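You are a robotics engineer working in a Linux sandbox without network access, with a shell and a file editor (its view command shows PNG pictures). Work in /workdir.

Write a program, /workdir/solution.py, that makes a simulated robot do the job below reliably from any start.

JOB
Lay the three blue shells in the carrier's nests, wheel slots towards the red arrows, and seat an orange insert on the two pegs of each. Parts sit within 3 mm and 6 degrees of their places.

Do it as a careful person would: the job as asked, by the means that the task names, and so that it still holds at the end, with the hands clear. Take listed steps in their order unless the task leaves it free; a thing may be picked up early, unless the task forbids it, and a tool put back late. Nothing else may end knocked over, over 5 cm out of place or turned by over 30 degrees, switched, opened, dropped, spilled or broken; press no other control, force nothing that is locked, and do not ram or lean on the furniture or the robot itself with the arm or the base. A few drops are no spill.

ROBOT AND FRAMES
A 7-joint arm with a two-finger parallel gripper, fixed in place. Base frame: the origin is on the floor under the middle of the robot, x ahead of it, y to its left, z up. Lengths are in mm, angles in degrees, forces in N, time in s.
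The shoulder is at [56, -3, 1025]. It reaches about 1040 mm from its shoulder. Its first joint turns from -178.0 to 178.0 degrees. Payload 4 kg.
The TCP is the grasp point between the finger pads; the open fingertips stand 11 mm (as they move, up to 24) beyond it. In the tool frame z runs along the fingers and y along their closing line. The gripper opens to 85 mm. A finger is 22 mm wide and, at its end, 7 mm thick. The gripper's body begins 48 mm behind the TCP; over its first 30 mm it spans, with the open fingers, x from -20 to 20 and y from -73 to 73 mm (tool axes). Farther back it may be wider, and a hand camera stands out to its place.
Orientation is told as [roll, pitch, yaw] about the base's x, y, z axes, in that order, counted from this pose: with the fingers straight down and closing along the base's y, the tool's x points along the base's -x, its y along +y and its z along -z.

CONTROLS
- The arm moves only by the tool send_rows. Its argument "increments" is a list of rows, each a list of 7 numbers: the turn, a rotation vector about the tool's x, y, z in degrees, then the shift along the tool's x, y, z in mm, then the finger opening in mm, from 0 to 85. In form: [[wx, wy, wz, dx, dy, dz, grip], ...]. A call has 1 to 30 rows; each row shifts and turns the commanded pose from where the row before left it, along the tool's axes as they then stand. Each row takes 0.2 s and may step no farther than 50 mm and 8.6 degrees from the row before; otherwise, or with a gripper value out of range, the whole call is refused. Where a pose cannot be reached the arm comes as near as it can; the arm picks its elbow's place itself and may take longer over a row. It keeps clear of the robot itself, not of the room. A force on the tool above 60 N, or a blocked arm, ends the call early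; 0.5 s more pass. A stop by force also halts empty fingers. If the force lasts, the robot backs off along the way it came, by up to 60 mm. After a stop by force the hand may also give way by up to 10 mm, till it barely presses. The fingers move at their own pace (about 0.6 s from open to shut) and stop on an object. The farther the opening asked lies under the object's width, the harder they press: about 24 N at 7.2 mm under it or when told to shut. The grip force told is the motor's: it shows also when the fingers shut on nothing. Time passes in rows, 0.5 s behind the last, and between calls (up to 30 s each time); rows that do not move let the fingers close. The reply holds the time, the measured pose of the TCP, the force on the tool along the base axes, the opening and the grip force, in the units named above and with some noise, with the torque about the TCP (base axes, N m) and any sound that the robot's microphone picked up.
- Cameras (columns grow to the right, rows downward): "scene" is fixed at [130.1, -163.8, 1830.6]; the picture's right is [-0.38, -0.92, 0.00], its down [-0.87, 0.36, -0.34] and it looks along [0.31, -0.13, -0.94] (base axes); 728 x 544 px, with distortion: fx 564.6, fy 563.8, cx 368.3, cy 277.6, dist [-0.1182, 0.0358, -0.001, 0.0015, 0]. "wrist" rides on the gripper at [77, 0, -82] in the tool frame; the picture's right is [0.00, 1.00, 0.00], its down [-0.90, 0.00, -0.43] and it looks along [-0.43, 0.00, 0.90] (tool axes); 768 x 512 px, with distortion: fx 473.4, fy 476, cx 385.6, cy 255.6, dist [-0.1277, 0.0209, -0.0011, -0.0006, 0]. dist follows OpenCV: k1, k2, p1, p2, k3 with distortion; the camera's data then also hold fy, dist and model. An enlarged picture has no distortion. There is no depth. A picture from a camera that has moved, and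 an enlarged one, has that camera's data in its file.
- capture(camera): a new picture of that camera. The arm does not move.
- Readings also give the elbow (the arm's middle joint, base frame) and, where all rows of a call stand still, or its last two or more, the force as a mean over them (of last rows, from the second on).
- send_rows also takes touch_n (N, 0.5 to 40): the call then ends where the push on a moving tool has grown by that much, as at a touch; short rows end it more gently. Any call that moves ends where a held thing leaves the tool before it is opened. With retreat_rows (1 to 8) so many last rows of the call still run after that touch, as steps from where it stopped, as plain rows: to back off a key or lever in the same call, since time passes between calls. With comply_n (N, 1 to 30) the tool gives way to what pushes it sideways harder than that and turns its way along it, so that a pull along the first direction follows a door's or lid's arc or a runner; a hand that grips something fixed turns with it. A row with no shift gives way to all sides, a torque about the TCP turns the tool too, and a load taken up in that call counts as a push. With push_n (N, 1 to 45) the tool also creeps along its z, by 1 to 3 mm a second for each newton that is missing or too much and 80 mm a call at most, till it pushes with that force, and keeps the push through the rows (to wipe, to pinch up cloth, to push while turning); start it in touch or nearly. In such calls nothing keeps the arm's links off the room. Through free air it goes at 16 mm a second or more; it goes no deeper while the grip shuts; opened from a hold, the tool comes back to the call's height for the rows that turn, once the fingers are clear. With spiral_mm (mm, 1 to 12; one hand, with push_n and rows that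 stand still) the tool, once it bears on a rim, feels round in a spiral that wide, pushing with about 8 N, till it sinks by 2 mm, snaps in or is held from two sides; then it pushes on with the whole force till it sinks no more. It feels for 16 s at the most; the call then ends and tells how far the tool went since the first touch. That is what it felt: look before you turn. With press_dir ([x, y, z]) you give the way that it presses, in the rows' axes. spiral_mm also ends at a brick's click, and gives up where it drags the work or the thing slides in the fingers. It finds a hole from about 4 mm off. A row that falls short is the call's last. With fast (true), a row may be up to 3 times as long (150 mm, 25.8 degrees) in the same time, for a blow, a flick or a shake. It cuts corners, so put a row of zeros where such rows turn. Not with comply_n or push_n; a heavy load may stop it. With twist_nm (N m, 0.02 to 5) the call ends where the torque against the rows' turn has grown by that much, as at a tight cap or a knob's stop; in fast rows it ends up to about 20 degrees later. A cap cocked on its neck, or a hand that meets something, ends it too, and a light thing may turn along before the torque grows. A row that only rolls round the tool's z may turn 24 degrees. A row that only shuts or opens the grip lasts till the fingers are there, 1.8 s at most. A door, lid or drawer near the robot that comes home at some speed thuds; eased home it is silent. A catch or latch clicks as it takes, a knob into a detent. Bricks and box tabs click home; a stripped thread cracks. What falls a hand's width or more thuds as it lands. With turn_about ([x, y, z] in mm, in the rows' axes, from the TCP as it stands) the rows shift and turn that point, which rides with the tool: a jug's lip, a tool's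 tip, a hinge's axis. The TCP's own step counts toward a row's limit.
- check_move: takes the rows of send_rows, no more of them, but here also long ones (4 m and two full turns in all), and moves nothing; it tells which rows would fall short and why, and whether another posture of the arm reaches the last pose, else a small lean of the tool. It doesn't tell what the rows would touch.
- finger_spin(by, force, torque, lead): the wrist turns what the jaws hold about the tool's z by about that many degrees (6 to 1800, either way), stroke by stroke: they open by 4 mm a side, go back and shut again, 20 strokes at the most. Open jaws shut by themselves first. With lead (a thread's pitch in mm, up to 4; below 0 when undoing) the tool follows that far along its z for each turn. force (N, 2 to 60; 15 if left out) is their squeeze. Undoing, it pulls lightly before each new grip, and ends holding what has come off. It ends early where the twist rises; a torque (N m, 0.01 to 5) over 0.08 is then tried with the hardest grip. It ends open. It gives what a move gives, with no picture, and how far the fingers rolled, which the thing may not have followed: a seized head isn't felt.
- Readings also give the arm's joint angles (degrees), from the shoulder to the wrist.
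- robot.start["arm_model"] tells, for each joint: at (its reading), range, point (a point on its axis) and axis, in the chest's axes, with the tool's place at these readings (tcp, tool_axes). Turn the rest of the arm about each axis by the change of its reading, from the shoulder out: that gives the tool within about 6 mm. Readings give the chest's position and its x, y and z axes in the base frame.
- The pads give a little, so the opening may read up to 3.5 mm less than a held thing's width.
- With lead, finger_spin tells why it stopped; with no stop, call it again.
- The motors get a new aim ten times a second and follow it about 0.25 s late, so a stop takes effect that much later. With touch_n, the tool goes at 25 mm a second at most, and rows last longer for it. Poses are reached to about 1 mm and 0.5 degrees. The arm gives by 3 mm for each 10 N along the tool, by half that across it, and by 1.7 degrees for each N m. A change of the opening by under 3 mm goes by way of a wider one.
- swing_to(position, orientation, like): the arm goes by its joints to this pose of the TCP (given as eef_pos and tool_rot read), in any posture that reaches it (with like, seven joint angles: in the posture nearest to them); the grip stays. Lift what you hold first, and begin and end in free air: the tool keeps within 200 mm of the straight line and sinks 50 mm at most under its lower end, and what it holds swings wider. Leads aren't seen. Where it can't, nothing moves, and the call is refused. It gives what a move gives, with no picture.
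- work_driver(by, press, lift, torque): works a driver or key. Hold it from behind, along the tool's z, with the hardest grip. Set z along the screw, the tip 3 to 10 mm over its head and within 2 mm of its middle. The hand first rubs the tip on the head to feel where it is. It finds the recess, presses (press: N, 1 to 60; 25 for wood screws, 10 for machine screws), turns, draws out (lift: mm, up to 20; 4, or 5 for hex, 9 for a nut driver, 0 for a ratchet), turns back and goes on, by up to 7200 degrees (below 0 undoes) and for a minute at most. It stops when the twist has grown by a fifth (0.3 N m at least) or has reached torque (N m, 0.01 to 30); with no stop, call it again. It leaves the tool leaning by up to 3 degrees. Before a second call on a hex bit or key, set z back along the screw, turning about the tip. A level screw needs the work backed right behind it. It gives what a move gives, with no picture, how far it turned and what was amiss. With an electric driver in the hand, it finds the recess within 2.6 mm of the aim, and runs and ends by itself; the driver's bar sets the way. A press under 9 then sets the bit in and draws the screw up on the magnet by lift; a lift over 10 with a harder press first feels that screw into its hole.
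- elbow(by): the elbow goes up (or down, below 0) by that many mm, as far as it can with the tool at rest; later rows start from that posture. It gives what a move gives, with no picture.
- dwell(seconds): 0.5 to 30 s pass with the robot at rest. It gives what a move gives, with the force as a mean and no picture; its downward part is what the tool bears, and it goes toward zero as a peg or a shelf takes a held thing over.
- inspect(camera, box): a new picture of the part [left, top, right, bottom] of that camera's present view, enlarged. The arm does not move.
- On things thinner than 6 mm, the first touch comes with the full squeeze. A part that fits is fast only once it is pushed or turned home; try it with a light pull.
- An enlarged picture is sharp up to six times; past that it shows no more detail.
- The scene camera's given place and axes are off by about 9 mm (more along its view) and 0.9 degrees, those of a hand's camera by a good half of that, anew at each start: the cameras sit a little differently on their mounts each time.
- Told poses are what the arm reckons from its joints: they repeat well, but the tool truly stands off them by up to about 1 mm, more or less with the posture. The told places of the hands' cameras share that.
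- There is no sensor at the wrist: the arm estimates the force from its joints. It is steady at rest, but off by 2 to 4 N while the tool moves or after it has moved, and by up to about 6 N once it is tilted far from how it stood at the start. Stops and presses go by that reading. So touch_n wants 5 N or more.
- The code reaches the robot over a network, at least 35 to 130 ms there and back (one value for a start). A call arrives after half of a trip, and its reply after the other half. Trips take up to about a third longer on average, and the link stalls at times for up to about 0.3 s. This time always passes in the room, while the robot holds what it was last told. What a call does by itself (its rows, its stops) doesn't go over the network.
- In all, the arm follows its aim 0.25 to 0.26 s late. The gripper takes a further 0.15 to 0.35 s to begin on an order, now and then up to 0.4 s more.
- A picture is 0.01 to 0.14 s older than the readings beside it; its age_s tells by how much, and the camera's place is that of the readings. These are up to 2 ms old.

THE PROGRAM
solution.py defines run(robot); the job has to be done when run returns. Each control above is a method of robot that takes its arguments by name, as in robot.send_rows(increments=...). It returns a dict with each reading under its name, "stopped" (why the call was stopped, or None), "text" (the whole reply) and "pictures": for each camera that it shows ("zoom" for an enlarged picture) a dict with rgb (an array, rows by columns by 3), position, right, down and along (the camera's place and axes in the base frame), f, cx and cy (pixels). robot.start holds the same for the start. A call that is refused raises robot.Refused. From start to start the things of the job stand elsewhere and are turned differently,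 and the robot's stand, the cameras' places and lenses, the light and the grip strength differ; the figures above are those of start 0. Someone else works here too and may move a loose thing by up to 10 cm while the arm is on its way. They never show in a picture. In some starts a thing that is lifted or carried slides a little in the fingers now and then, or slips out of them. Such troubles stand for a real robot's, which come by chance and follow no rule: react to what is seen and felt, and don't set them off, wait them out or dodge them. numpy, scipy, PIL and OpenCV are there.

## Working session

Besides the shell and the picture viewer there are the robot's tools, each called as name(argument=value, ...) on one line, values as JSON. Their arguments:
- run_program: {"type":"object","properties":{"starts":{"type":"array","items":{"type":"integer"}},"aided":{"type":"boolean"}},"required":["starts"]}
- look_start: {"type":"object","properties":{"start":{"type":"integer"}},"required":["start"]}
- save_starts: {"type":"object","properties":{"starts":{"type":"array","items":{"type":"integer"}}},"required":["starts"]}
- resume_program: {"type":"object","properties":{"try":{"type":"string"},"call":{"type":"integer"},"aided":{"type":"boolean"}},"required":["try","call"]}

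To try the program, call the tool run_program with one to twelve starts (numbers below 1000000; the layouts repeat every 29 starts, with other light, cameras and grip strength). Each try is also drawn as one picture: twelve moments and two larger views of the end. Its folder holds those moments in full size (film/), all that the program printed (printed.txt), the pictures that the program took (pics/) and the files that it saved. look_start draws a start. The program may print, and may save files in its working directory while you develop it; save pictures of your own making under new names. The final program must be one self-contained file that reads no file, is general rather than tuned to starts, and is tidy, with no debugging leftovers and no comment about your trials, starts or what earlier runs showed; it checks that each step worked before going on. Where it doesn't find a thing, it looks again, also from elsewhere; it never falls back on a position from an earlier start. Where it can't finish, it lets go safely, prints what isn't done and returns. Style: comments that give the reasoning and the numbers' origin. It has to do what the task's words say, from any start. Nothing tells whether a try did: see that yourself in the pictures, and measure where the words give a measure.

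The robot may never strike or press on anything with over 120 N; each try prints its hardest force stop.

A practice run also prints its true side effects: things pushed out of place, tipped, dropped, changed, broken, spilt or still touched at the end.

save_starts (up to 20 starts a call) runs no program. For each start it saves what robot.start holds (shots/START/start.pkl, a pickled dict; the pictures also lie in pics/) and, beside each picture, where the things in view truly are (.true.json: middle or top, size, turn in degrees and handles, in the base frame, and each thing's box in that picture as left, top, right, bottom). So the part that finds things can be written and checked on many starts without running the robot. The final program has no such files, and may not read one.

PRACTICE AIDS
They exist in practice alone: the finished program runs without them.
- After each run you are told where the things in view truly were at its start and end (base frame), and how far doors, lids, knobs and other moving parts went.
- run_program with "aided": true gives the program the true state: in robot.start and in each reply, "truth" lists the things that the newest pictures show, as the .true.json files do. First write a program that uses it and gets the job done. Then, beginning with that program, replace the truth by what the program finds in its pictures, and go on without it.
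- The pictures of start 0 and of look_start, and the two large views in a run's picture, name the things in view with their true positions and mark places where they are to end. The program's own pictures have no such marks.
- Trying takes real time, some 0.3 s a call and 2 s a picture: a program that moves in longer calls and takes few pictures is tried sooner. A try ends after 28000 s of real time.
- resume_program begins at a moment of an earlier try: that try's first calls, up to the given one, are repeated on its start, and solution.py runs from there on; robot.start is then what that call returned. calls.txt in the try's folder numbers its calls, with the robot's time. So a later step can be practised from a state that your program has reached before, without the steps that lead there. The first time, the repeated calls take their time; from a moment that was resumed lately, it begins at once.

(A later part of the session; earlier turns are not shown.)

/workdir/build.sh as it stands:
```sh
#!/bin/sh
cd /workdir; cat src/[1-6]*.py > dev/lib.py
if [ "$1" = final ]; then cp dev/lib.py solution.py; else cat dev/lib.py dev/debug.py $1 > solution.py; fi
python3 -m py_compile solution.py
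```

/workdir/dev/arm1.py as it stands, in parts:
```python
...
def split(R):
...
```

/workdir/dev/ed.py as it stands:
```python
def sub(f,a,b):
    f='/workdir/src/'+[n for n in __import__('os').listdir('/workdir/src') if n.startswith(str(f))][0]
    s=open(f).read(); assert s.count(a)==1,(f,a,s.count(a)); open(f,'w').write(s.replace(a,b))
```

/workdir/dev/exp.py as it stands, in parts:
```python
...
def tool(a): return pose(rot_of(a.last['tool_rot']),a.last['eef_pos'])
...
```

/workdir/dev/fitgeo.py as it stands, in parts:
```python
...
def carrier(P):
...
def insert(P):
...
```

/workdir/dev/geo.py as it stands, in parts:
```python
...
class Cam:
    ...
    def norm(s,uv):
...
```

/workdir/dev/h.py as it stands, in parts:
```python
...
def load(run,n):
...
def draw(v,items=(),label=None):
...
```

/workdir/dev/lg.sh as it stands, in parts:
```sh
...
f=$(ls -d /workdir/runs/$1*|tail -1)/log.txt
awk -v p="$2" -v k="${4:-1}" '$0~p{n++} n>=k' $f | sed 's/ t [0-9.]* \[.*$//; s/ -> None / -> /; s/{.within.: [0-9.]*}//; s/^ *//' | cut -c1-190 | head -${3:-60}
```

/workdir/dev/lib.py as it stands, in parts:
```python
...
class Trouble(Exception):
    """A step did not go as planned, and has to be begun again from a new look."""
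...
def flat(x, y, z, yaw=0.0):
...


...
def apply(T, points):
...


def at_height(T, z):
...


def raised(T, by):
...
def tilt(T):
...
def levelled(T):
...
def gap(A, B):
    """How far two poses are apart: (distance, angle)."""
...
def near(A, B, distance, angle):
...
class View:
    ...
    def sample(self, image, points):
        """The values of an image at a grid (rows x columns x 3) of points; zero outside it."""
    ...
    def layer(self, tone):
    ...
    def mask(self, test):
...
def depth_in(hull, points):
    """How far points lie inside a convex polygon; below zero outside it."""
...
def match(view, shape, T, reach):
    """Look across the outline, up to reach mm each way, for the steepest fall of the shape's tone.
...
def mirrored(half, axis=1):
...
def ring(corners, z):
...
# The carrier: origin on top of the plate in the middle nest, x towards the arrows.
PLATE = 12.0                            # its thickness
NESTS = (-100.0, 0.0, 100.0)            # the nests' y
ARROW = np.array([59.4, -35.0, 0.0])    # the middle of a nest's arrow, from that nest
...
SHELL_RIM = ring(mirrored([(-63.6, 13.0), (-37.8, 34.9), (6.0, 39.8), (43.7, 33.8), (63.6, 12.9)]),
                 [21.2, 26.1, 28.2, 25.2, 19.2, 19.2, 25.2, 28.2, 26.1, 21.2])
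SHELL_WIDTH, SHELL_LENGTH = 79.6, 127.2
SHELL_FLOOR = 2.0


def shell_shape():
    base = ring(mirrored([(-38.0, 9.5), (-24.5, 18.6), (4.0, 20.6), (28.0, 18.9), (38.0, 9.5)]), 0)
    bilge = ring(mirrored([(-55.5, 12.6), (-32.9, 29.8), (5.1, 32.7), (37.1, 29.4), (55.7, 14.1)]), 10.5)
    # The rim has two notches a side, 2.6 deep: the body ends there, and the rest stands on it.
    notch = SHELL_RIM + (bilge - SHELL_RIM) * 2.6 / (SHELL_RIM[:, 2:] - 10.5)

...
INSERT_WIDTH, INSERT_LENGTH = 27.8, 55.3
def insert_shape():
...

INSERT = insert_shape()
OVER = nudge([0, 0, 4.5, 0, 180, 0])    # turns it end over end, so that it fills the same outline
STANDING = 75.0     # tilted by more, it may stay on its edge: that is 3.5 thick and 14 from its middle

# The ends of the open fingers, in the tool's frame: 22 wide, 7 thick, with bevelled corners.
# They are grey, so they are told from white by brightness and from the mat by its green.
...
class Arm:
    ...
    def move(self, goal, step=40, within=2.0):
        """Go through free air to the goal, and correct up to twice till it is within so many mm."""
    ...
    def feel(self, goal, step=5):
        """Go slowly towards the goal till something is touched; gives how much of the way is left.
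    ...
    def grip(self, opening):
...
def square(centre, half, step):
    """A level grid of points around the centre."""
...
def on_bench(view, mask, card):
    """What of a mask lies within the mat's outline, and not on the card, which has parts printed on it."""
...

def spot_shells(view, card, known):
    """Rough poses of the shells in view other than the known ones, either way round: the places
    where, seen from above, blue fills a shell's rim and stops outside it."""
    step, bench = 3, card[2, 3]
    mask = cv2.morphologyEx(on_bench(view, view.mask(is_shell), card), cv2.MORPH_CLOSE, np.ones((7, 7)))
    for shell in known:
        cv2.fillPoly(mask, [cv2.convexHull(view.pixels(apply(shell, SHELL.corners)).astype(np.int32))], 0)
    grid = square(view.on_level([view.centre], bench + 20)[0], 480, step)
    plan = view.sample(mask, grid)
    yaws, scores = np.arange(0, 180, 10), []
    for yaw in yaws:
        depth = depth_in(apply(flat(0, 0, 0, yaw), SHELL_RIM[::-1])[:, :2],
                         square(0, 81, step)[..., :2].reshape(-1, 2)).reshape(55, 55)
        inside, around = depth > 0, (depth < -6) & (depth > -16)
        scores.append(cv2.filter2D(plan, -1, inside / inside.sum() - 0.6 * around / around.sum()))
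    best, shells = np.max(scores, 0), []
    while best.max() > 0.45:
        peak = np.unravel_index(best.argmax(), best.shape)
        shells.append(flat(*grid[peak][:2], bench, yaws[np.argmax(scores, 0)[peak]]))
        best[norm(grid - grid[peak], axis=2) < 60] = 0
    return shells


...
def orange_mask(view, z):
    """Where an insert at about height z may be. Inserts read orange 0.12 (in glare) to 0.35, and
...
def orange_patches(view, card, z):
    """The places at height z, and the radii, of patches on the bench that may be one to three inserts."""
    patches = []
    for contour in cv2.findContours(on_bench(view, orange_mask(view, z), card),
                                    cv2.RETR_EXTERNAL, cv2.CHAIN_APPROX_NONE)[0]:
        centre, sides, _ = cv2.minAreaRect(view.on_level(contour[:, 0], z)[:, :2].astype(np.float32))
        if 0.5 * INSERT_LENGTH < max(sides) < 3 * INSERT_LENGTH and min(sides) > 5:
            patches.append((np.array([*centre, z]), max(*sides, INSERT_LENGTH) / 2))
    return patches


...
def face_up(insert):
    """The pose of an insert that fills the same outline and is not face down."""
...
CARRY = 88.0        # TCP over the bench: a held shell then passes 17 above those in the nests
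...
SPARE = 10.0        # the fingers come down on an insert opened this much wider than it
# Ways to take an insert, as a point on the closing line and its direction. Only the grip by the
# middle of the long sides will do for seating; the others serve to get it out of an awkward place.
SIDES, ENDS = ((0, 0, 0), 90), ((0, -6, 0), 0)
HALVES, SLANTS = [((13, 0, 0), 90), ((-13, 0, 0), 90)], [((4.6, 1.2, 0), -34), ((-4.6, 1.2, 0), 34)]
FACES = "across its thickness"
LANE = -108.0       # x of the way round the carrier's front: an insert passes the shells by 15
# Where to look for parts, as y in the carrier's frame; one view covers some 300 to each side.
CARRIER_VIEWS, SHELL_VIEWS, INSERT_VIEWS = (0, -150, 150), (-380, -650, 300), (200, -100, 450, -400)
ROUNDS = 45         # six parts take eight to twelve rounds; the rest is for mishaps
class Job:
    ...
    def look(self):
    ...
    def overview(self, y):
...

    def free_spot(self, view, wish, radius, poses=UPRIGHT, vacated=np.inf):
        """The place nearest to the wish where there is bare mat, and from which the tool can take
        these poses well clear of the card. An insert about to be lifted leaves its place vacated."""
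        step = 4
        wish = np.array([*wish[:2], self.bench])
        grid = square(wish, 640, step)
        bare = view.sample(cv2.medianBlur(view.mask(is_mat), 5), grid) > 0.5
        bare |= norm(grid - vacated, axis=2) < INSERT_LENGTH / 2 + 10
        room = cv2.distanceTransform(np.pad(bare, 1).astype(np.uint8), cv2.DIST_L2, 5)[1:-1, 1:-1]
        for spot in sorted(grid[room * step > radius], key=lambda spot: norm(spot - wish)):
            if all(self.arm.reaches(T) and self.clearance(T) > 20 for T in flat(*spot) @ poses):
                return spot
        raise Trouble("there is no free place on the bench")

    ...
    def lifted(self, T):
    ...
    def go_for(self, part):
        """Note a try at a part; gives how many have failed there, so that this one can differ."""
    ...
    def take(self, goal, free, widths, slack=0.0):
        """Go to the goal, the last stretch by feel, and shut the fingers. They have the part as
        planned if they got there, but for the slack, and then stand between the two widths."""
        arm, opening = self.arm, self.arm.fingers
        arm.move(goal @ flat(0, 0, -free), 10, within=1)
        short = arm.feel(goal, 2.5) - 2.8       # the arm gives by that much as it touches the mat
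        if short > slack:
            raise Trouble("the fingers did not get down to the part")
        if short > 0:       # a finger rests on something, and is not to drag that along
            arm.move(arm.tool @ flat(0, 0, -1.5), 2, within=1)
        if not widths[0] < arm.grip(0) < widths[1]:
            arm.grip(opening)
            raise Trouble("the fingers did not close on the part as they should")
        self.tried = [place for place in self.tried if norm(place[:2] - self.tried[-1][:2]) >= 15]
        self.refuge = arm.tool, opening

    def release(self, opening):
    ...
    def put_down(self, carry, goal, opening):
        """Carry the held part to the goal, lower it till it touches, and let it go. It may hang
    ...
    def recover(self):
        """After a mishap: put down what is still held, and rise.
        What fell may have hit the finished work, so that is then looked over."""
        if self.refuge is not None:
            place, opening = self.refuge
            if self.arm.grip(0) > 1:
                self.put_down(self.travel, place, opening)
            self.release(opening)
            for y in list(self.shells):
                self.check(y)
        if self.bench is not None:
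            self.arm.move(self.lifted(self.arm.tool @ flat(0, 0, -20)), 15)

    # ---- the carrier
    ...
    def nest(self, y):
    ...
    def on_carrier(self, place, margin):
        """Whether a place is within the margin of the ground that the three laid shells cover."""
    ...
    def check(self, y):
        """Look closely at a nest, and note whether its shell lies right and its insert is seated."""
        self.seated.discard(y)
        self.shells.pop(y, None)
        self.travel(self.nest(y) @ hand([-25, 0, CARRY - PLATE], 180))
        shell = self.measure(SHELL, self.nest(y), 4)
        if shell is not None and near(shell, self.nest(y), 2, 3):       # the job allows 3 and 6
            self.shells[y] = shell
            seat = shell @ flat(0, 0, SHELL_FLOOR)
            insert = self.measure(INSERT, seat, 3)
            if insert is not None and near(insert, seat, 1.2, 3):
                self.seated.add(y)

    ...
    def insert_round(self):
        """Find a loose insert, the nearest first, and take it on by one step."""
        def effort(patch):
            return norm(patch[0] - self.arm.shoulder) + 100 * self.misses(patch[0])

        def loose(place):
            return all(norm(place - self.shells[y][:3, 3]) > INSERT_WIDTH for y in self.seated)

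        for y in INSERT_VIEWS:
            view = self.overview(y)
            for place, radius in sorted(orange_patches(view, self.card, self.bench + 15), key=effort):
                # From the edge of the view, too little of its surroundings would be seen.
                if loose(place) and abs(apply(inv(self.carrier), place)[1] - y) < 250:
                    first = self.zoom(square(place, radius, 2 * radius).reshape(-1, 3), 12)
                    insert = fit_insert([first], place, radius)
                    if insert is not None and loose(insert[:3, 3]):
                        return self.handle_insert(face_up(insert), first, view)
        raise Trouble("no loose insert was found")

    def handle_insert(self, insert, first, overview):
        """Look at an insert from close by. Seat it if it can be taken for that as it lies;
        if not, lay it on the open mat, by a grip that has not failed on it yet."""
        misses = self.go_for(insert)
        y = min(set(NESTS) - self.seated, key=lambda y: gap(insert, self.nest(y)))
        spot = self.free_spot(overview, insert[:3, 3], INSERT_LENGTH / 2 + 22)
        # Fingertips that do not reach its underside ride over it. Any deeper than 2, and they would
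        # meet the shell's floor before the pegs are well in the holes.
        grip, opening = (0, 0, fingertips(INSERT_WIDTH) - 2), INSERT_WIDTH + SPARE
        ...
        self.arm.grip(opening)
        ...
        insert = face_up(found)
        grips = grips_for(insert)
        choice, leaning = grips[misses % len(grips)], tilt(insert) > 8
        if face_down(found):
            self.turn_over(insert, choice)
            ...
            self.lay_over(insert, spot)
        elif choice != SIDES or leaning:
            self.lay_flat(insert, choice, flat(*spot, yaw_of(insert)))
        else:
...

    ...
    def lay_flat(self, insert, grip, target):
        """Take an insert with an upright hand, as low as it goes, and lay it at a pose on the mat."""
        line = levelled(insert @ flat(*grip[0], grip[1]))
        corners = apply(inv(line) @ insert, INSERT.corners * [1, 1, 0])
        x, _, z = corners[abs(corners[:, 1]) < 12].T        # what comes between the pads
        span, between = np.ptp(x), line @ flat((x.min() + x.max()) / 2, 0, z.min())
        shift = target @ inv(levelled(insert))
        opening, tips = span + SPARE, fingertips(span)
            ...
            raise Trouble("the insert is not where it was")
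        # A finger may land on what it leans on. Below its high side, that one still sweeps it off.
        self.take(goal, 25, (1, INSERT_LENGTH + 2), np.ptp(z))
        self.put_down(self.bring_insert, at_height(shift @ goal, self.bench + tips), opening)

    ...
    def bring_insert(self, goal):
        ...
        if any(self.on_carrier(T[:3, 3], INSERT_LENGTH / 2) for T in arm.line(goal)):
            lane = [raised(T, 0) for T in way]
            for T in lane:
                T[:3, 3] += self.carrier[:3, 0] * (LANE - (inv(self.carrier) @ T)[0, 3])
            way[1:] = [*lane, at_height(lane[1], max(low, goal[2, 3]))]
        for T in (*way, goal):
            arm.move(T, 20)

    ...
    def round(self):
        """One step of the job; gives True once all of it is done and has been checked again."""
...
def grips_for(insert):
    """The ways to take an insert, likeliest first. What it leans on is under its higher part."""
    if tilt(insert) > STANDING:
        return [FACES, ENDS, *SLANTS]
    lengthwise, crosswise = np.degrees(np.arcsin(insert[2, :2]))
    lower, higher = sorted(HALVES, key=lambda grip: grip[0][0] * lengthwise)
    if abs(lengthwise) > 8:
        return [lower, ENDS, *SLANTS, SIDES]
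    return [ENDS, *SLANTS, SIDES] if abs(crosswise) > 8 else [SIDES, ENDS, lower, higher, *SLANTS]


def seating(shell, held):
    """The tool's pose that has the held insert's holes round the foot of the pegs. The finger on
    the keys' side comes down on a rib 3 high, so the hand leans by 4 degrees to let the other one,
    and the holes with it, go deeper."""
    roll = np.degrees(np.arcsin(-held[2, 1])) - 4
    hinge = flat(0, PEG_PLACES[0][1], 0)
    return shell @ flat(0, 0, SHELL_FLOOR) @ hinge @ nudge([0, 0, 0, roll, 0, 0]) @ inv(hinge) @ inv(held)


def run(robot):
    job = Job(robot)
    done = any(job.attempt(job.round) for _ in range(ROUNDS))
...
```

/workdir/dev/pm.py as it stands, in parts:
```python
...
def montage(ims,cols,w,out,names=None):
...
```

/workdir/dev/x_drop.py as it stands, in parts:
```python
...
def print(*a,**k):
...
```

View /tmp/a.png

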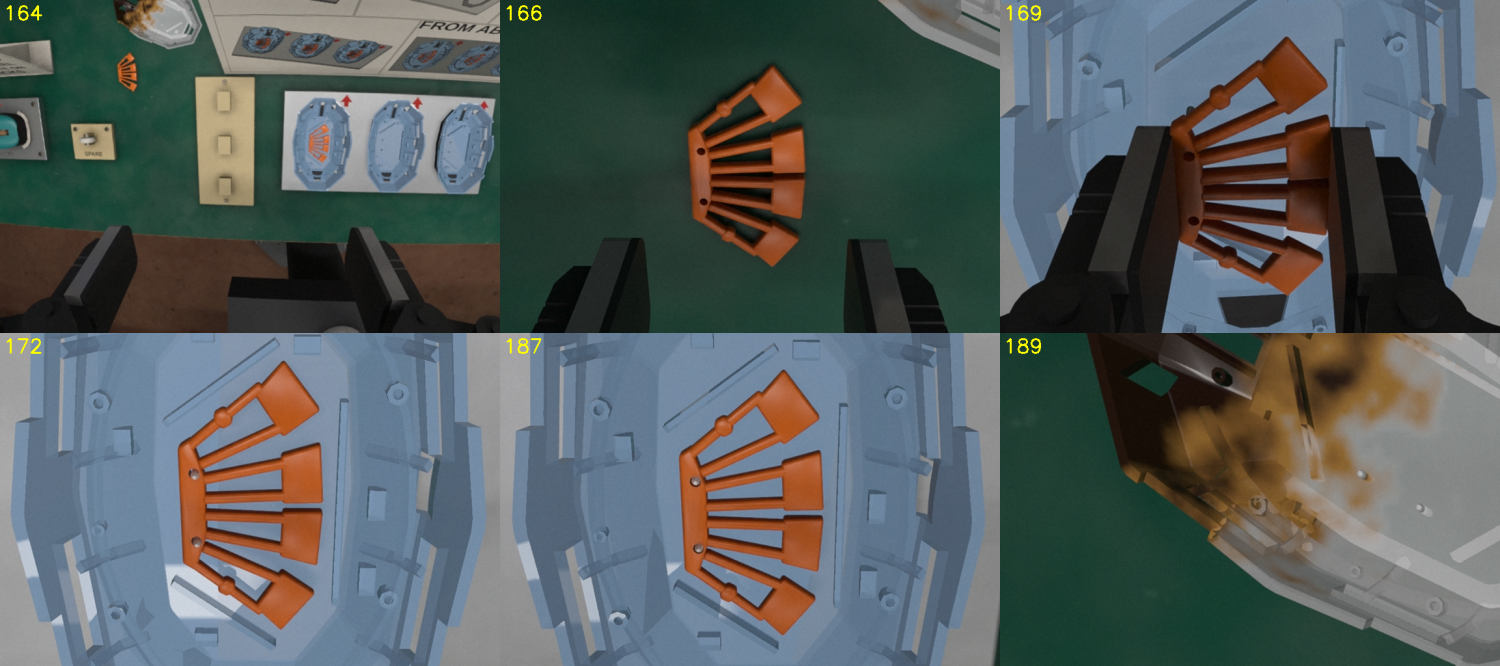

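```bash
cd /workdir/dev; sed -n 965,1028p ../runs/032_start1133/log.txt | sed 's/ t [0-9.]* \[.*$//; s/ -> None / -> /; s/{.within.: [0-9.]*}//; s/^ *//' | cut -c1-150 | grep -vE '^(move|free)' | head -48; cat > t18.py <<'E'
from h import *
import sys
ims=[draw(load(a.split(':')[0],int(a.split(':')[1])),label=a[-8:]) for a in sys.argv[1:]]
montage(ims,3,500,'/tmp/a.png')
E
python3 t18.py 032_start1137:173 032_start1137:188 032_start1133:194 032_start1133:231 032_start1133:235 032_start1133:246
```

```text
>> insert_round 
fit_insert [v232] [567.1, -77.3, 774.5] 27.65 -> (-51.2 325.8 -12.1 y-34.0 t-0.3,0.8)
>> handle_insert  (-51.2 325.8 -12.1 y-34.0 t-0.3,0.8) v232 v231
grip 37.80  -> 38.00 (-44.8 157.4 338.8 y179.8 t6.7,-20.3) op 38.0 F [-1.3, -2.6, 0.1]
fit_insert [v232 v233] [568.2, -71.9, 759.3] 15 -> (-49.6 326.0 -12.2 y-34.7 t0.3,-0.1)
>> take  (-49.6 325.8 9.6 y145.3 t0.3,-0.1) 12 [24.30 29.80]
feel (-49.6 325.8 9.6 y145.3 t0.3,-0.1) 2.50  -> 2.00 (-49.7 326.5 11.4 y145.3 t0.2,-0.3) op 38.4 F [0.1, -1.5, 2.4]
grip 0  -> 28.10 (-49.8 325.8 12.3 y145.3 t-0.1,-0.1) op 28.1 F [-2.7, -2.4, 7.0]
>> seat  (-504.4 -24.5 -746.9 y-135.1 t-0.1,-0.4) 100.00
>> bring_insert  (-24.5 100.2 61.0 y-179.9 t-0.4,0.2)
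locate [v234] [PEGS] (0.3 100.3 0.3 y0.1 t-0.1,0.4) -> [(0.7 100.4 0.3 y0.1 t-0.1,0.4) 0.75]
locate [v235] [SHELL] (0.3 100.3 0.3 y0.1 t-0.1,0.4) -> [(0.2 100.2 0.3 y0.3 t-1.1,-1.0) 0.25]
!! seat the shell is not where it was
Setback: the shell is not where it was
>> recover 
grip 0  -> 28.10 (-24.2 99.9 60.9 y179.8 t-0.4,0.3) op 28.1 F [-0.2, -2.5, -0.6]
>> put_down   (11.1 354.0 9.8 y145.3 t0.0,0.0) 37.80
feel (11.1 354.0 6.8 y145.3 t0.0,0.0) 2.50  -> 5.52 (10.6 353.7 12.2 y145.1 t-0.1,-0.1) op 28.1 F [-0.9, -2.8, -0.9]
grip 37.80  -> 38.00 (10.6 353.6 12.1 y145.1 t-0.1,-0.1) op 38.0 F [-1.0, -2.9, -0.9]
grip 37.80  -> 38.00 (10.6 353.9 52.1 y145.1 t-0.1,-0.1) op 38.0 F [-1.6, -2.9, -1.1]
>> check  -100.00
locate [v236] [SHELL] (-0.0 -100.0 0.0 y-0.0 t0.0,0.0) -> [(0.2 -100.3 0.4 y-0.0 t-0.2,0.3) 0.76]
locate [v237] [INSERT] (0.2 -100.3 2.4 y-0.0 t-0.2,0.3) -> [(0.2 -100.3 2.4 y-0.0 t-0.2,0.3) 0.00]
>> check  0.00
locate [v238] [SHELL] (0.0 0.0 0.0 y-0.0 t0.0,0.0) -> [(0.7 0.1 0.4 y-0.3 t-0.0,0.4) 0.75]
locate [v239] [INSERT] (0.8 0.1 2.4 y-0.3 t-0.0,0.4) -> [(0.8 0.1 2.4 y-0.3 t-0.0,0.4) 0.00]
>> check  100.00
locate [v240] [SHELL] (-0.0 100.0 0.0 y-0.0 t0.0,0.0) -> [(0.4 100.2 0.7 y-0.6 t-0.1,-1.2) 0.30]
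>> shell_round 
spot_shells v242 (95.4 25.6 -12.0 y0.0 t0.0,0.0)  -> []
spot_shells v243 (95.4 25.6 -12.0 y0.0 t0.0,0.0)  -> []
spot_shells v244 (95.4 25.6 -12.0 y0.0 t0.0,0.0)  -> []
swing (-71.6 221.1 338.3 y-180.0 t12.4,-23.8)  -> (-71.9 221.4 338.5 y179.9 t12.3,-23.9) op 38.0 F [-1.0, -2.1, -0.1]
spot_shells v245 (95.4 25.6 -12.0 y0.0 t0.0,0.0)  -> [(-124.7 259.2 -12.0 y94.9 t0.0,0.0)]
fit_shell v246 (-124.7 259.2 -12.0 y94.9 t0.0,0.0) -> None
!! shell_round no loose shell was found
Setback: no loose shell was found
>> recover 
>> shell_round 
```

View /tmp/a.png

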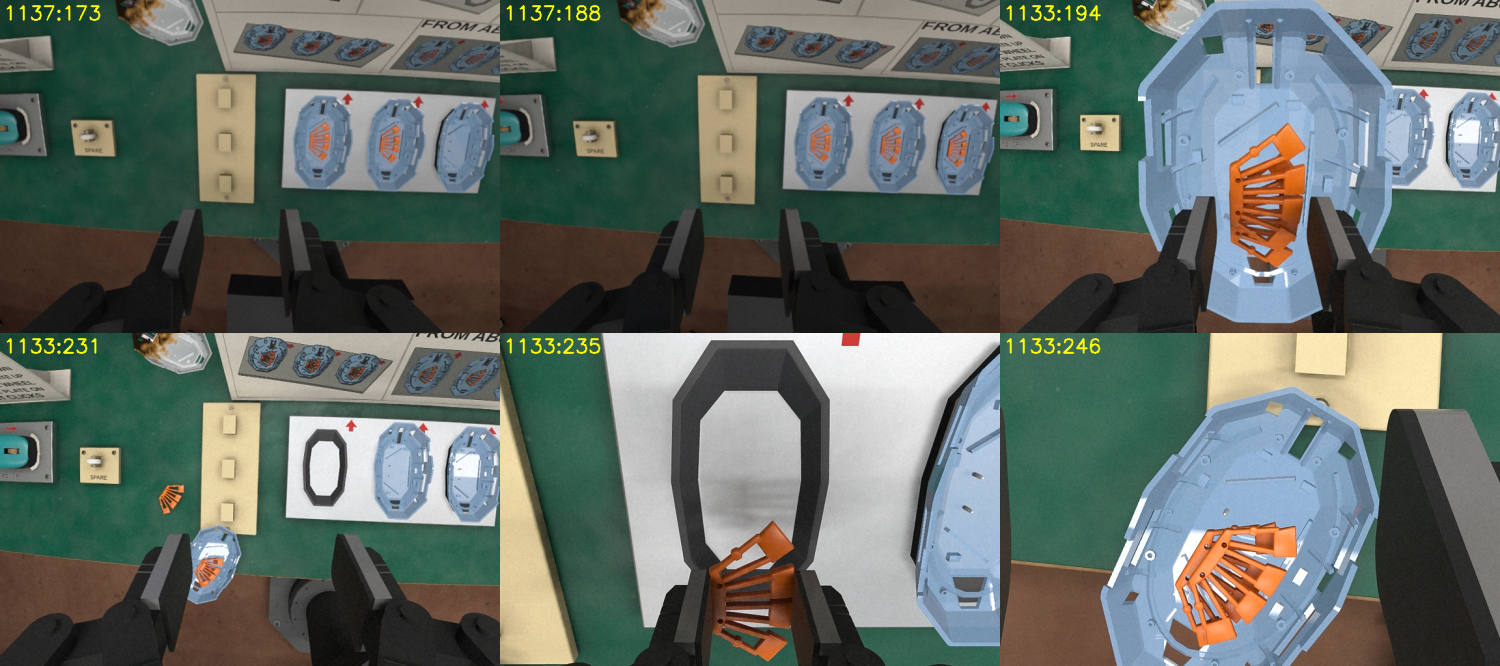

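```bash
cd /workdir/dev; cat > t19.py <<'E'
from h import *
for d in sorted(glob.glob('/workdir/runs/*')):
    if d.split('/')[-1]<'013' or not os.path.exists(d+'/log.txt'): continue
    L=open(d+'/log.txt').read().split('\n')
    for i,l in enumerate(L):
        if l.startswith('!!') and 'left the tool' in l:
            ctx=[x.split()[1] for x in L[:i] if re.match('>> (lay_shell|fetch_shell|seat|lay_flat|lay_over|turn_over)',x)][-1:]
            g=[x for x in L[i:i+4] if 'grip' in x]
            pos=re.search(r'\((\S+ \S+ \S+)',g[0])[1] if g else '?'
            print(d.split('/')[-1],ctx[0] if ctx else '',pos,end=' | ')
print()
v=load('032_start1137',188)
P=orange_patches(v,v.card,v.card[2,3]+15); print([(apply(inv(v.carrier),p).round(),round(r)) for p,r in P])
m=orange_mask(v,v.card[2,3]+15)
c=(slice(140,300),slice(420,768))
montage([cv2.resize(draw(v)[c],None,fx=2,fy=2),cv2.resize(np.dstack([m*255]*3)[c],None,fx=2,fy=2)],2,700,'/tmp/a.png')
E
python3 t19.py
```

```text
014_start33 lay_shell 9.5 -23.4 74.2 | 014_start33 lay_shell ? | 014_start43 lay_shell -10.2 -149.0 75.5 | 014_start43 seat -12.1 110.3 75.1 | 015_start33 lay_shell 7.3 100.3 74.6 | 015_start33 lay_shell 6.1 -99.8 75.7 | 015_start33 lay_shell -28.9 -170.8 76.3 | 015_start33 seat -107.9 163.7 45.7 | 015_start43 lay_shell -39.5 -243.7 76.3 | 015_start43 seat -108.1 -22.7 46.0 | 016_start60 lay_shell -39.7 -223.7 75.6 | 016_start60 lay_shell -9.4 -33.4 75.7 | 016_start60 lay_shell -12.6 -292.7 75.9 | 016_start61 lay_shell 5.5 99.5 76.7 | 016_start63 lay_flat -10.9 327.9 75.8 | 016_start64 lay_shell -27.9 -330.8 74.7 | 018_start65 lay_flat -107.1 -289.7 47.1 | 018_start65 lay_flat -108.8 -231.9 47.0 | 020_start69 lay_shell -37.4 -0.8 76.9 | 021_start63 lay_shell -5.1 -95.7 75.7 | 021_start63 lay_shell 6.3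 0.4 74.6 | 021_start63 seat -109.8 227.2 45.6 | 021_start63 seat -36.3 250.2 75.8 | 021_start63 seat -109.0 212.3 46.1 | 021_start75 lay_shell 5.0 -23.1 75.0 | 021_start78 lay_shell 4.1 -0.2 43.2 | 026_start79 fetch_shell 46.5 -317.3 75.7 | 026_start80 lay_flat -47.9 -327.1 45.0 | 026_start80 seat -107.2 -121.2 44.9 | 027_start81 seat -99.7 372.7 44.4 | 027_start82 lay_shell -59.7 -248.2 77.8 | 027_start82 lay_shell -61.7 -240.1 75.4 | 028_start81 lay_shell -21.4 -209.5 75.8 | 029_start84 lay_shell 7.0 0.3 76.9 | 029_start92 lay_shell -0.3 -151.7 77.3 | 029_start92 seat -106.9 1.5 45.8 | 029_start92 seat -108.0 -36.8 46.3 | 030_start1123 lay_shell 0.9 -123.0 77.1 | 030_start1124 lay_shell -10.0 -45.4 75.3 | 030_start1124 lay_shell 5.4 100.6 76.2 | 030_start1124 fetch_shell -86.6 -360.1 75.4 | 030_start1128 lay_shell 3.5 -168.0 75.9 | 030_start1128 lay_shell -3.9 -109.7 75.8 | 030_start1131 lay_shell 5.7 -1.4 75.1 | 030_start1131 lay_shell -27.9 -217.3 75.7 | 031_start1134 lay_shell 6.3 0.4 74.5 | 031_start1134 seat -108.0 149.0 45.3 | 031_start1138 lay_shell 6.8 100.3 41.5 | 031_start1140 seat -108.4 194.1 44.3 | 031_start1140 seat -108.7 173.4 46.3 | 032_start1136 lay_shell -16.3 -230.5 76.0 | 032_start1136 seat -108.7 156.1 45.1 | 032_start1136 lay_flat -3.2 322.6 75.0 | 032_start1140 lay_flat -109.9 -327.6 47.8 | 
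[(array([176., 355.,   3.]), 31)]
```

View /tmp/a.png

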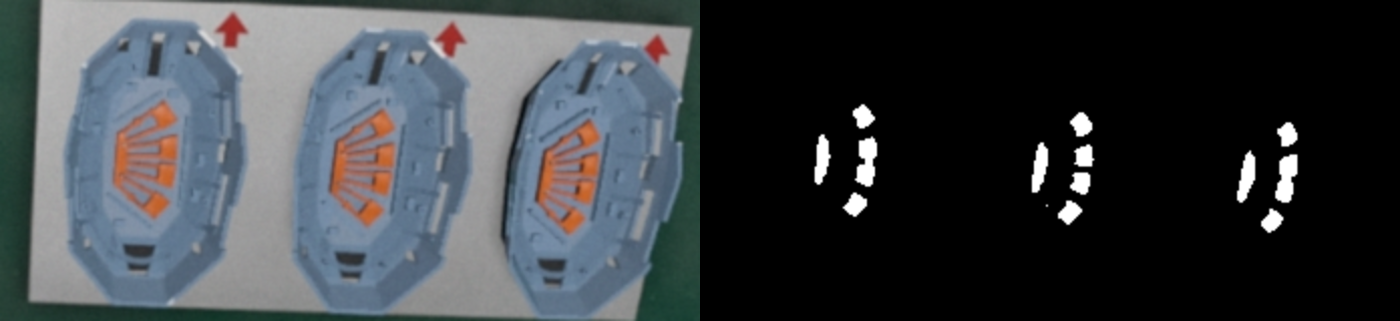

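```bash
cd /workdir/dev; cat > t20.py <<'E'
from h import *
hull=cv2.convexHull(INSERT.corners[:,:2].astype(np.float32))[:,0]
E=ring(np.vstack([np.linspace(a,b,int(norm(b-a))+2) for a,b in zip(hull,np.roll(hull,-1,0))]),0)
print(hull.round(1).tolist(),len(E))
offs=range(-24,25,6)
print('    ',' '.join('%10d'%o for o in offs))
for ang in range(0,91,10):
    row=[]
    for o in offs:
        x,y,_=apply(inv(flat(0,-2,0,ang)@flat(0,o,0)),E).T
        m=abs(y)<11
        if m.sum()<3 or np.ptp(y[m])<5: row.append(' '*10); continue
        span=np.ptp(x[m]); a=y[m&(x>x[m].max()-0.7)]; b=y[m&(x<x[m].min()+0.7)]
        skew=np.degrees(np.arctan(abs(a[:,None]-b).min()/span))
        w=abs(y)<14
        wedge=np.degrees(np.arctan(max(x[w].max()-x[m].max(),x[m].min()-x[w].min())/3))
        row.append('%3d/%2d/%2d '%(span,skew,wedge))
    print('%4d'%ang,' '.join(row))
E
python3 t20.py
```

```text
[[27.600000381469727, -5.900000095367432], [18.700000762939453, 6.599999904632568], [11.800000190734863, 13.899999618530273], [-11.800000190734863, 13.899999618530273], [-18.700000762939453, 6.599999904632568], [-27.600000381469727, -5.900000095367432], [-18.899999618530273, -12.699999809265137], [-0.8999999761581421, -13.800000190734863], [0.8999999761581421, -13.800000190734863], [18.899999618530273, -12.699999809265137]] 152
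            -24        -18        -12         -6          0          6         12         18         24
   0                        55/ 0/ 0   55/ 0/ 0   55/ 0/ 0   55/ 0/ 0   47/ 0/36   39/ 0/29            
  10             47/ 0/39   52/ 6/31   54/ 8/ 0   54/ 8/ 0   52/ 4/29   48/ 0/29   39/ 0/48            
  20             38/ 6/63   47/11/33   51/16/ 9   51/14/14   49/ 9/14   47/ 2/14   42/ 0/38   26/ 0/66 
  30  21/ 0/63   32/ 5/57   41/12/45   45/15/24   47/14/ 5   46/11/ 5   45/ 5/15   44/ 0/11   28/ 0/63 
  40  21/ 0/51   29/ 0/42   35/ 0/48   41/ 0/10   42/ 3/14   43/ 9/ 1   43/ 9/ 4   39/ 6/45   32/ 0/51 
  50  21/ 0/41   27/ 0/37   33/ 0/36   37/ 2/36   40/ 6/ 1   40/ 7/ 1   40/ 7/ 0   35/ 0/40   30/ 0/40 
  60  21/ 0/27   27/ 0/32   32/ 0/29   35/ 7/29   37/15/ 8   38/16/ 0   36/12/26   33/ 3/26   29/ 0/26 
  70  21/ 0/28   27/ 0/25   30/ 1/15   32/10/19   34/19/15   35/23/ 6   32/14/24   30/ 5/18   28/ 0/24 
  80  23/ 0/36   28/ 0/12   29/ 2/ 6   30/ 7/ 6   30/17/ 8   30/21/ 9   29/10/ 9   28/ 0/ 9   27/ 0/ 9 
  90  25/ 0/23   27/ 0/ 3   27/ 0/ 1   27/ 0/ 0   27/ 0/ 0   27/ 0/ 0   27/ 0/ 1   27/ 0/ 3   25/ 0/23 
```

```bash
cd /workdir/dev; cat > e3.py <<'E'
from ed import sub
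sub(3,'''PLATE = 12.0                            # its thickness
''','''PLATE, PLATE_SIZE = 12.0, (144, 304)    # its thickness, and its size along x and y
''')
sub(3,'''SHELL_FLOOR = 2.0

''','''SHELL_FLOOR = 2.0


def within_rim(shell, points):
    """How far inside a shell's rim points are, seen from above."""
    return depth_in(apply(shell, SHELL_RIM[::-1])[:, :2], np.reshape(points, (-1, 3))[:, :2])

''')
sub(3,'''INSERT = insert_shape()
''','''INSERT = insert_shape()
INSERT_CORNERS = mirrored([(18.9, -12.7), (27.6, -5.9), (18.7, 6.6), (11.8, 13.9)], 0)
INSERT_EDGE = ring(np.linspace(INSERT_CORNERS, np.roll(INSERT_CORNERS, -1, 0), 20).reshape(-1, 2), 0)
BOARD = 8.0         # the thickness of the board on which the inserts come
''')
sub(5,'''        depth = depth_in(apply(flat(0, 0, 0, yaw), SHELL_RIM[::-1])[:, :2],
                         square(0, 81, step)[..., :2].reshape(-1, 2)).reshape(55, 55)
''','''        depth = within_rim(flat(0, 0, 0, yaw), square(0, 81, step)).reshape(55, 55)
''')
sub(5,'''    patches = []
    for contour in cv2.findContours(on_bench(view, orange_mask(view, z), card),
                                    cv2.RETR_EXTERNAL, cv2.CHAIN_APPROX_NONE)[0]:
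''','''    patches, mask = [], on_bench(view, orange_mask(view, z), card)
    # On a shell's blue the thin arms blur away, and leave a gap of some 18 pixels to be bridged.
    mask |= cv2.morphologyEx(mask, cv2.MORPH_CLOSE, np.ones((23, 23))) & (view.layer(blue) >= -0.08)
    for contour in cv2.findContours(mask, cv2.RETR_EXTERNAL, cv2.CHAIN_APPROX_NONE)[0]:
''')
sub(6,'''# Ways to take an insert, as a point on the closing line and its direction. Only the grip by the
# middle of the long sides will do for seating; the others serve to get it out of an awkward place.
SIDES, ENDS = ((0, 0, 0), 90), ((0, -6, 0), 0)
HALVES, SLANTS = [((13, 0, 0), 90), ((-13, 0, 0), 90)], [((4.6, 1.2, 0), -34), ((-4.6, 1.2, 0), 34)]
FACES = "across its thickness"
''','''# Ways to take an insert, as the closing line's direction and its offset to the left. Only the grip by
# the middle of the long sides will do for seating; the others serve to get it out of an awkward place.
SIDES, ENDS, HALVES, SLANTS = (90, 0), (0, -6), [(90, 13), (90, -13)], [(-34, 3.6), (34, 3.6)]
ODD_GRIPS = [(direction, offset) for offset in (0, 8, -8, 16, -16, 23, -23)
             for direction in range(-90, 90, 15) if abs(offset) < 20 or abs(direction) > 45]
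FACES = "across its thickness"
''')
sub(6,'''    def free_spot(self''','''    def ground(self, views, points):
        """The height of what lies at these places. What no view shows as mat is taken for the board,
        unless it is the plate or a shell, whose inside drops from the rim to the floor within 20."""
        on_mat = at_height(np.eye(4), self.bench) @ np.diag([1, 1, 0, 1])
        height = BOARD * np.all([view.sample(bare_mat(view), [apply(on_mat, points)])[0] < 0.5
                                 for view in views], 0)
        height[np.all(2 * abs(apply(inv(self.carrier), points)[:, :2]) < PLATE_SIZE, 1)] = PLATE
        for depth in (within_rim(shell, points) for shell in self.shells.values()):
            height[depth > 0] = PLATE + np.interp(depth[depth > 0], [0, 8, 20], [28, 13, 3])
        return self.bench + height

    def has_room(self, views, insert, grip):
        """Whether both fingers, 22 by 7 and aimed to 1.5, get down far enough beside the insert."""
        between, span, slack = between_pads(insert, grip)
        prints = [(side * ((span + SPARE) / 2 + x), y, 0) for side in (-1, 1)
                  for x in (0, 4, 8.5) for y in np.linspace(-12.5, 12.5, 6)]
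        return self.ground(views, apply(between, prints)).max() < between[2, 3] + slack + 2.5

    def free_spot(self''')
sub(6,'''        on_mat = at_height(np.eye(4), self.bench) @ np.diag([1, 1, 0, 1])
        height = BOARD * np.all([view.sample(bare_mat(view), [apply(on_mat, points)])[0] < 0.5
                                 for view in views], 0)
''','''        below = ring(points[:, :2], self.bench)[None]
        height = BOARD * ~np.any([bare_mat(view, below)[0] for view in views], 0)
''')
sub(6,'''        bare = view.sample(cv2.medianBlur(view.mask(is_mat), 5), grid) > 0.5
        bare |= norm(grid - vacated, axis=2) < INSERT_LENGTH / 2 + 10
''','''        bare = bare_mat(view, grid) | (norm(grid - vacated, axis=2) < INSERT_LENGTH / 2 + 10)
''')
sub(5,'''def spot_shells(view''','''def bare_mat(view, grid):
    """At which points of a grid the mat is seen, specks and scratches aside."""
    return view.sample(cv2.medianBlur(view.mask(is_mat), 5), grid) > 0.5


def spot_shells(view''')
sub(6,'''        short = arm.feel(goal, 2.5) - 2.8       # the arm gives by that much as it touches the mat
        if short > slack:
            raise Trouble("the fingers did not get down to the part")
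        if short > 0:       # a finger rests on something, and is not to drag that along
            arm.move(arm.tool @ flat(0, 0, -1.5), 2, within=1)
''','''        if arm.feel(goal, 2.5) > 2.8 + slack:
            arm.grip(opening - 4)       # they may be wedged in a shell, and would lift it
            raise Trouble("the fingers did not get down to the part")
''')
sub(6,'''        """After a mishap: put down what is still held, and rise.
        What fell may have hit the finished work, so that is then looked over."""
        if self.refuge is not None:
            place, opening = self.refuge
            if self.arm.grip(0) > 1:
                self.put_down(self.travel, place, opening)
            self.release(opening)
            for y in list(self.shells):
                self.check(y)
        if self.bench is not None:
            self.arm.move(self.lifted(self.arm.tool @ flat(0, 0, -20)), 15)
''','''        """After a mishap: put down what is still held, and rise. What fell, or the fingers, may
        have shifted the finished work, so that is then looked over."""
        arm, held = self.arm, self.refuge is not None
        if held:
            place, opening = self.refuge
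            if arm.grip(0) > 1:
                self.put_down(self.travel, place, opening)
            self.release(opening)
        if self.bench is not None:
            among = arm.tool[2, 3] < self.bench + CARRY - 10 and self.on_carrier(arm.tool[:3, 3], 40)
            arm.move(self.lifted(arm.tool @ flat(0, 0, -20)), 15)
            for y in list(self.shells) if held or among else ():
                self.check(y)
''')
sub(6,'''near(insert, seat, 1.2, 3):''','''near(insert, seat, 1.8, 3):       # on top of a peg it is 4 too high''')
sub(6,'''        for y in INSERT_VIEWS:
            view = self.overview(y)
            for place, radius in sorted(orange_patches(view, self.card, self.bench + 15), key=effort):
''','''        empty = set(NESTS) - self.seated
        for y in INSERT_VIEWS:
            view = self.overview(y)
            patches = sorted(orange_patches(view, self.card, self.bench + 15), key=effort)
            empty = {nest for nest in empty
                     if all(within_rim(self.shells[nest], place) < 0 for place, _ in patches)}
            for place, radius in patches:
''')
sub(6,'''self.handle_insert(face_up(insert), first, view)''','''self.handle_insert(face_up(insert), first, view, empty)''')
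sub(6,'''    def handle_insert(self, insert, first, overview):
        """Look at an insert from close by. Seat it if it can be taken for that as it lies;
        if not, lay it on the open mat, by a grip that has not failed on it yet."""
        misses = self.go_for(insert)
        y = min(set(NESTS) - self.seated, key=lambda y: gap(insert, self.nest(y)))
''','''    def handle_insert(self, insert, first, overview, empty):
        """Look at an insert from close by. Seat it in an empty shell if it can be taken for that as
        it lies; if not, lay it on the open mat, by a grip that has room and has not failed on it yet."""
        misses = self.go_for(insert)
        y = min(empty or NESTS, key=lambda y: gap(insert, self.nest(y)))
''')
sub(6,'''        grips = grips_for(insert)
        choice, leaning = grips[misses % len(grips)], tilt(insert) > 8
''','''        grips, views = grips_for(insert), (overview, self.look())
        grips = [grip for grip in grips if grip == FACES or self.has_room(views, insert, grip)] or grips
        choice = grips[misses % len(grips)]
''')
sub(6,'''elif choice != SIDES or leaning:''','''elif choice != SIDES or tilt(insert) > 8 or not empty:''')
sub(6,'''        line = levelled(insert @ flat(*grip[0], grip[1]))
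        corners = apply(inv(line) @ insert, INSERT.corners * [1, 1, 0])
        x, _, z = corners[abs(corners[:, 1]) < 12].T        # what comes between the pads
        span, between = np.ptp(x), line @ flat((x.min() + x.max()) / 2, 0, z.min())
''','''        between, span, slack = between_pads(insert, grip)
''')
sub(6,'''        # A finger may land on what it leans on. Below its high side, that one still sweeps it off.
        self.take(goal, 25, (1, INSERT_LENGTH + 2), np.ptp(z))
''','''        self.take(goal, 25, (1, INSERT_LENGTH + 2), slack)      # however it settles between the pads
''')
sub(6,'''            lane = [raised(T, 0) for T in way]
            for T in lane:
                T[:3, 3] += self.carrier[:3, 0] * (LANE - (inv(self.carrier) @ T)[0, 3])
''','''            lane = [raised(T, 0) for T in way]
            for T in lane:
                _, y, z = apply(inv(self.carrier), T[:3, 3])
                T[:3, 3] = apply(self.carrier, [LANE, np.clip(y, -LANE_END, LANE_END), z])
''')
sub(6,'''LANE = -108.0       # x of the way round the carrier's front: an insert passes the shells by 15
''','''LANE, LANE_END = -108.0, 180.0      # x and y of the way round the carrier: it clears the shells by 12
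''')
sub(6,'''        return [FACES, ENDS, *SLANTS]
    lengthwise, crosswise = np.degrees(np.arcsin(insert[2, :2]))
    lower, higher = sorted(HALVES, key=lambda grip: grip[0][0] * lengthwise)
    if abs(lengthwise) > 8:
        return [lower, ENDS, *SLANTS, SIDES]
    return [ENDS, *SLANTS, SIDES] if abs(crosswise) > 8 else [SIDES, ENDS, lower, higher, *SLANTS]
''','''        return [FACES, ENDS, *SLANTS]
    lengthwise, crosswise = np.degrees(np.arcsin(insert[2, :2]))
    lower, higher = sorted(HALVES, key=lambda grip: -grip[1] * lengthwise)
    if abs(lengthwise) > 8:
        return [lower, ENDS, *SLANTS, *ODD_GRIPS]
    if abs(crosswise) > 8:
        return [ENDS, *SLANTS, *ODD_GRIPS]
    return [SIDES, ENDS, lower, higher, *SLANTS, *ODD_GRIPS]


def between_pads(insert, grip):
    """What of an insert comes between the pads of an upright hand: a level frame in its middle and at
    its lowest, x along the closing line; its span; and how much higher the pads first meet it."""
    line = levelled(insert @ flat(0, 0, 0, grip[0]) @ flat(0, grip[1], 0))
    edge = apply(inv(line) @ insert, INSERT_EDGE)
    x, _, z = edge[abs(edge[:, 1]) < 11].T
    between = line @ flat((x.min() + x.max()) / 2, 0, z.min())
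    return between, np.ptp(x), min(z[x.argmin()], z[x.argmax()]) - z.min()
''')
sub(6,'''INSERT_VIEWS = (0, -150, 150), (-380, -650, 300), (200, -100, 450, -400)''','''INSERT_VIEWS = (0, -150, 150), (-380, -650, 300), (200, -100, 450, -400, 50)''')
E
python3 e3.py; cd ..; ./build.sh; cd dev; cat > t21.py <<'E'
from h import *
import lib,sys
J=Job.__new__(Job)
def case(run,n):
    L=open(glob.glob(f'/workdir/runs/{run}*/log.txt')[0]).read()
    m=re.search(r'fit_insert \[v(\d+) v%d\].*-> \((\S+) (\S+) (\S+) y(\S+) t(\S+),(\S+)\)'%n,L)
    ov=int(re.search(r'handle_insert .* v%s v(\d+)'%m[1],L)[1])
    v=load(run,n); J.carrier=v.carrier; J.bench=v.carrier[2,3]-12; J.shells={y:J.nest(y) for y in NESTS}
    x,y,z,yaw,a,b=map(float,m.groups()[1:]); T=face_up(J.carrier@P(x,y,z,yaw,a,b))
    out=[]
    for sp in (10,7):
        lib.SPARE=sp
        g=[g for g in grips_for(T) if g==FACES or J.has_room([load(run,ov),v],T,g)]; out.append(f'{len(g)} {g[:3]}'.replace(', ',','))
    print(run[-4:],n,(x,y,z,yaw,a,b),*out)
for n in (37,46,69,77): case('031_start1140',n)
for n in (40,48,65,72,158,200,258,291,165): case('032_start1140',n)
for n in (35,50,54,62,66,70,77,80,121): case('032_start1137',n)
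for n in (39,53,61,65,72,75,193): case('032_start1133',n)
for n in (41,52,63,77,82,113,337): case('032_start1136',n)
v=load('032_start1137',188)
print([(apply(inv(v.carrier),p).round(),round(r)) for p,r in orange_patches(v,v.card,v.card[2,3]+15)])
E
python3 t21.py
```

```text
1140 37 (-65.1, 234.9, 6.6, -88.1, -0.3, -0.1) 76 [(90,0),(0,-6),(90,13)] 76 [(90,0),(0,-6),(90,13)]
1140 46 (-6.7, 220.7, 5.1, -92.0, 17.4, -0.5) 74 [(90,-13),(0,-6),(-34,3.6)] 74 [(90,-13),(0,-6),(-34,3.6)]
1140 69 (-105.4, 219.3, -5.2, -143.6, -1.0, -15.1) 26 [(-90,0),(45,0),(60,0)] 24 [(-90,0),(45,0),(60,0)]
1140 77 (-110.3, 280.9, -8.0, -88.0, 0.1, -17.7) 25 [(0,-6),(-34,3.6),(-60,0)] 21 [(0,-6),(-34,3.6),(-60,0)]
1140 40 (-80.8, 124.9, -4.8, 47.6, -0.3, -24.9) 3 [(30,16),(45,16),(60,23)] 2 [(30,16),(45,16)]
1140 48 (-91.4, 133.9, -6.9, 52.9, 4.1, -17.1) 17 [(34,3.6),(15,0),(30,0)] 14 [(34,3.6),(15,0),(30,0)]
1140 65 (-100.3, 234.5, -3.8, 37.1, -0.7, -26.1) 16 [(-90,0),(75,0),(-90,8)] 15 [(-90,0),(75,0),(-90,8)]
1140 72 (-96.3, 129.3, -12.4, 50.0, 0.2, 0.2) 24 [(90,13),(34,3.6),(15,0)] 25 [(90,13),(34,3.6),(15,0)]
1140 158 (-53.3, 322.0, -12.4, -179.6, -0.2, -0.0) 76 [(90,0),(0,-6),(90,13)] 74 [(90,0),(0,-6),(90,13)]
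1140 200 (-24.8, 104.9, 6.5, -23.3, 4.3, 6.3) 0 [] 0 []
1140 258 (-24.9, 102.3, 6.4, -22.9, 1.9, 6.9) 0 [] 0 []
1140 291 (-20.7, 98.7, 7.2, -22.3, -3.0, 6.7) 0 [] 0 []
1140 165 (-120.3, 285.0, -5.8, -109.3, -0.4, -0.4) 76 [(90,0),(0,-6),(90,13)] 76 [(90,0),(0,-6),(90,13)]
1137 35 (-80.6, 51.2, -3.9, -47.0, 0.6, -21.6) 3 [(-45,-8),(-45,-16),(-30,-16)] 3 [(-45,-8),(-45,-16),(-30,-16)]
1137 50 (-82.0, 14.0, -4.7, 40.2, 0.0, -24.2) 0 [] 0 []
1137 54 (-101.2, -12.1, -9.2, 134.7, 8.6, -4.4) 4 [(-15,8),(-30,16),(-15,16)] 1 [(-30,16)]
1137 62 (-92.2, 20.7, -12.0, 63.3, 0.3, 0.1) 2 [(0,16),(15,16)] 0 []
1137 66 (-74.6, 7.8, -1.7, -116.2, 1.3, -20.7) 0 [] 0 []
1137 70 (-80.6, -9.5, -2.9, -88.4, 0.1, -20.6) 3 [(0,-6),(0,-8),(0,-16)] 3 [(0,-6),(0,-8),(0,-16)]
1137 77 (-13.1, 107.0, 9.0, -8.1, -5.1, 4.7) 0 [] 0 []
1137 80 (-12.2, 110.0, 9.0, 0.1, -3.4, 2.6) 0 [] 0 []
1137 121 (0.7, 101.1, 7.8, 0.6, -5.7, 6.6) 1 [(0,0)] 1 [(0,0)]
1133 39 (-50.5, 161.2, -2.9, 82.7, -18.8, 5.0) 5 [(90,-13),(-90,8),(-75,8)] 5 [(90,-13),(-90,8),(-75,8)]
1133 53 (-54.6, 157.3, -3.8, -32.4, -29.0, 0.3) 4 [(45,8),(60,8),(30,16)] 4 [(45,8),(60,8),(30,16)]
1133 61 (-47.4, 169.0, -7.0, -25.9, -17.0, -7.6) 3 [(34,3.6),(30,0),(30,8)] 3 [(34,3.6),(30,0),(30,8)]
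1133 65 (-53.3, 174.4, -12.6, -27.4, 0.3, 0.0) 2 [(30,0),(30,-8)] 2 [(30,0),(30,-8)]
1133 72 (7.4, 149.0, 0.4, 171.7, 0.3, -0.3) 7 [(0,-6),(0,-8),(15,-8)] 7 [(0,-6),(0,-8),(15,-8)]
1133 75 (-93.0, 18.6, -12.2, 62.4, 0.0, 0.0) 16 [(34,3.6),(15,0),(30,0)] 16 [(34,3.6),(15,0),(30,0)]
1133 193 (-13.9, 100.0, 4.6, -0.7, 2.3, 3.8) 0 [] 0 []
1136 41 (-42.9, 146.4, 10.6, 105.5, -47.7, -10.2) 10 [(90,-13),(-90,0),(-90,8)] 10 [(90,-13),(-90,0),(-90,8)]
1136 52 (-89.8, 100.3, -6.2, 120.5, -5.6, -18.1) 6 [(-45,8),(-60,16),(-45,16)] 3 [(-90,23),(-75,23),(-60,23)]
1136 63 (-75.3, 45.2, -1.6, -164.7, 0.2, -20.0) 5 [(75,-16),(-90,23),(-60,-23)] 7 [(-90,-8),(-75,-16),(75,-16)]
1136 77 (27.8, 290.5, -8.1, -28.5, -14.5, 0.2) 5 [(15,8),(30,8),(30,16)] 5 [(34,3.6),(15,8),(30,8)]
1136 82 (19.2, 298.7, -12.5, -23.7, 0.1, 0.2) 17 [(34,3.6),(15,0),(30,0)] 17 [(34,3.6),(15,0),(30,0)]
1136 113 (-90.4, 269.4, -3.2, -61.8, -0.5, -0.2) 76 [(90,0),(0,-6),(90,13)] 76 [(90,0),(0,-6),(90,13)]
1136 337 (0.3, 100.3, 7.0, -0.6, -7.6, 0.2) 2 [(-15,0),(0,0)] 3 [(0,-6),(-15,0),(0,0)]
[(array([   2., -101.,    3.]), 28), (array([ 2., -1.,  3.]), 28), (array([  2., 100.,   3.]), 28), (array([176., 355.,   3.]), 31)]
```

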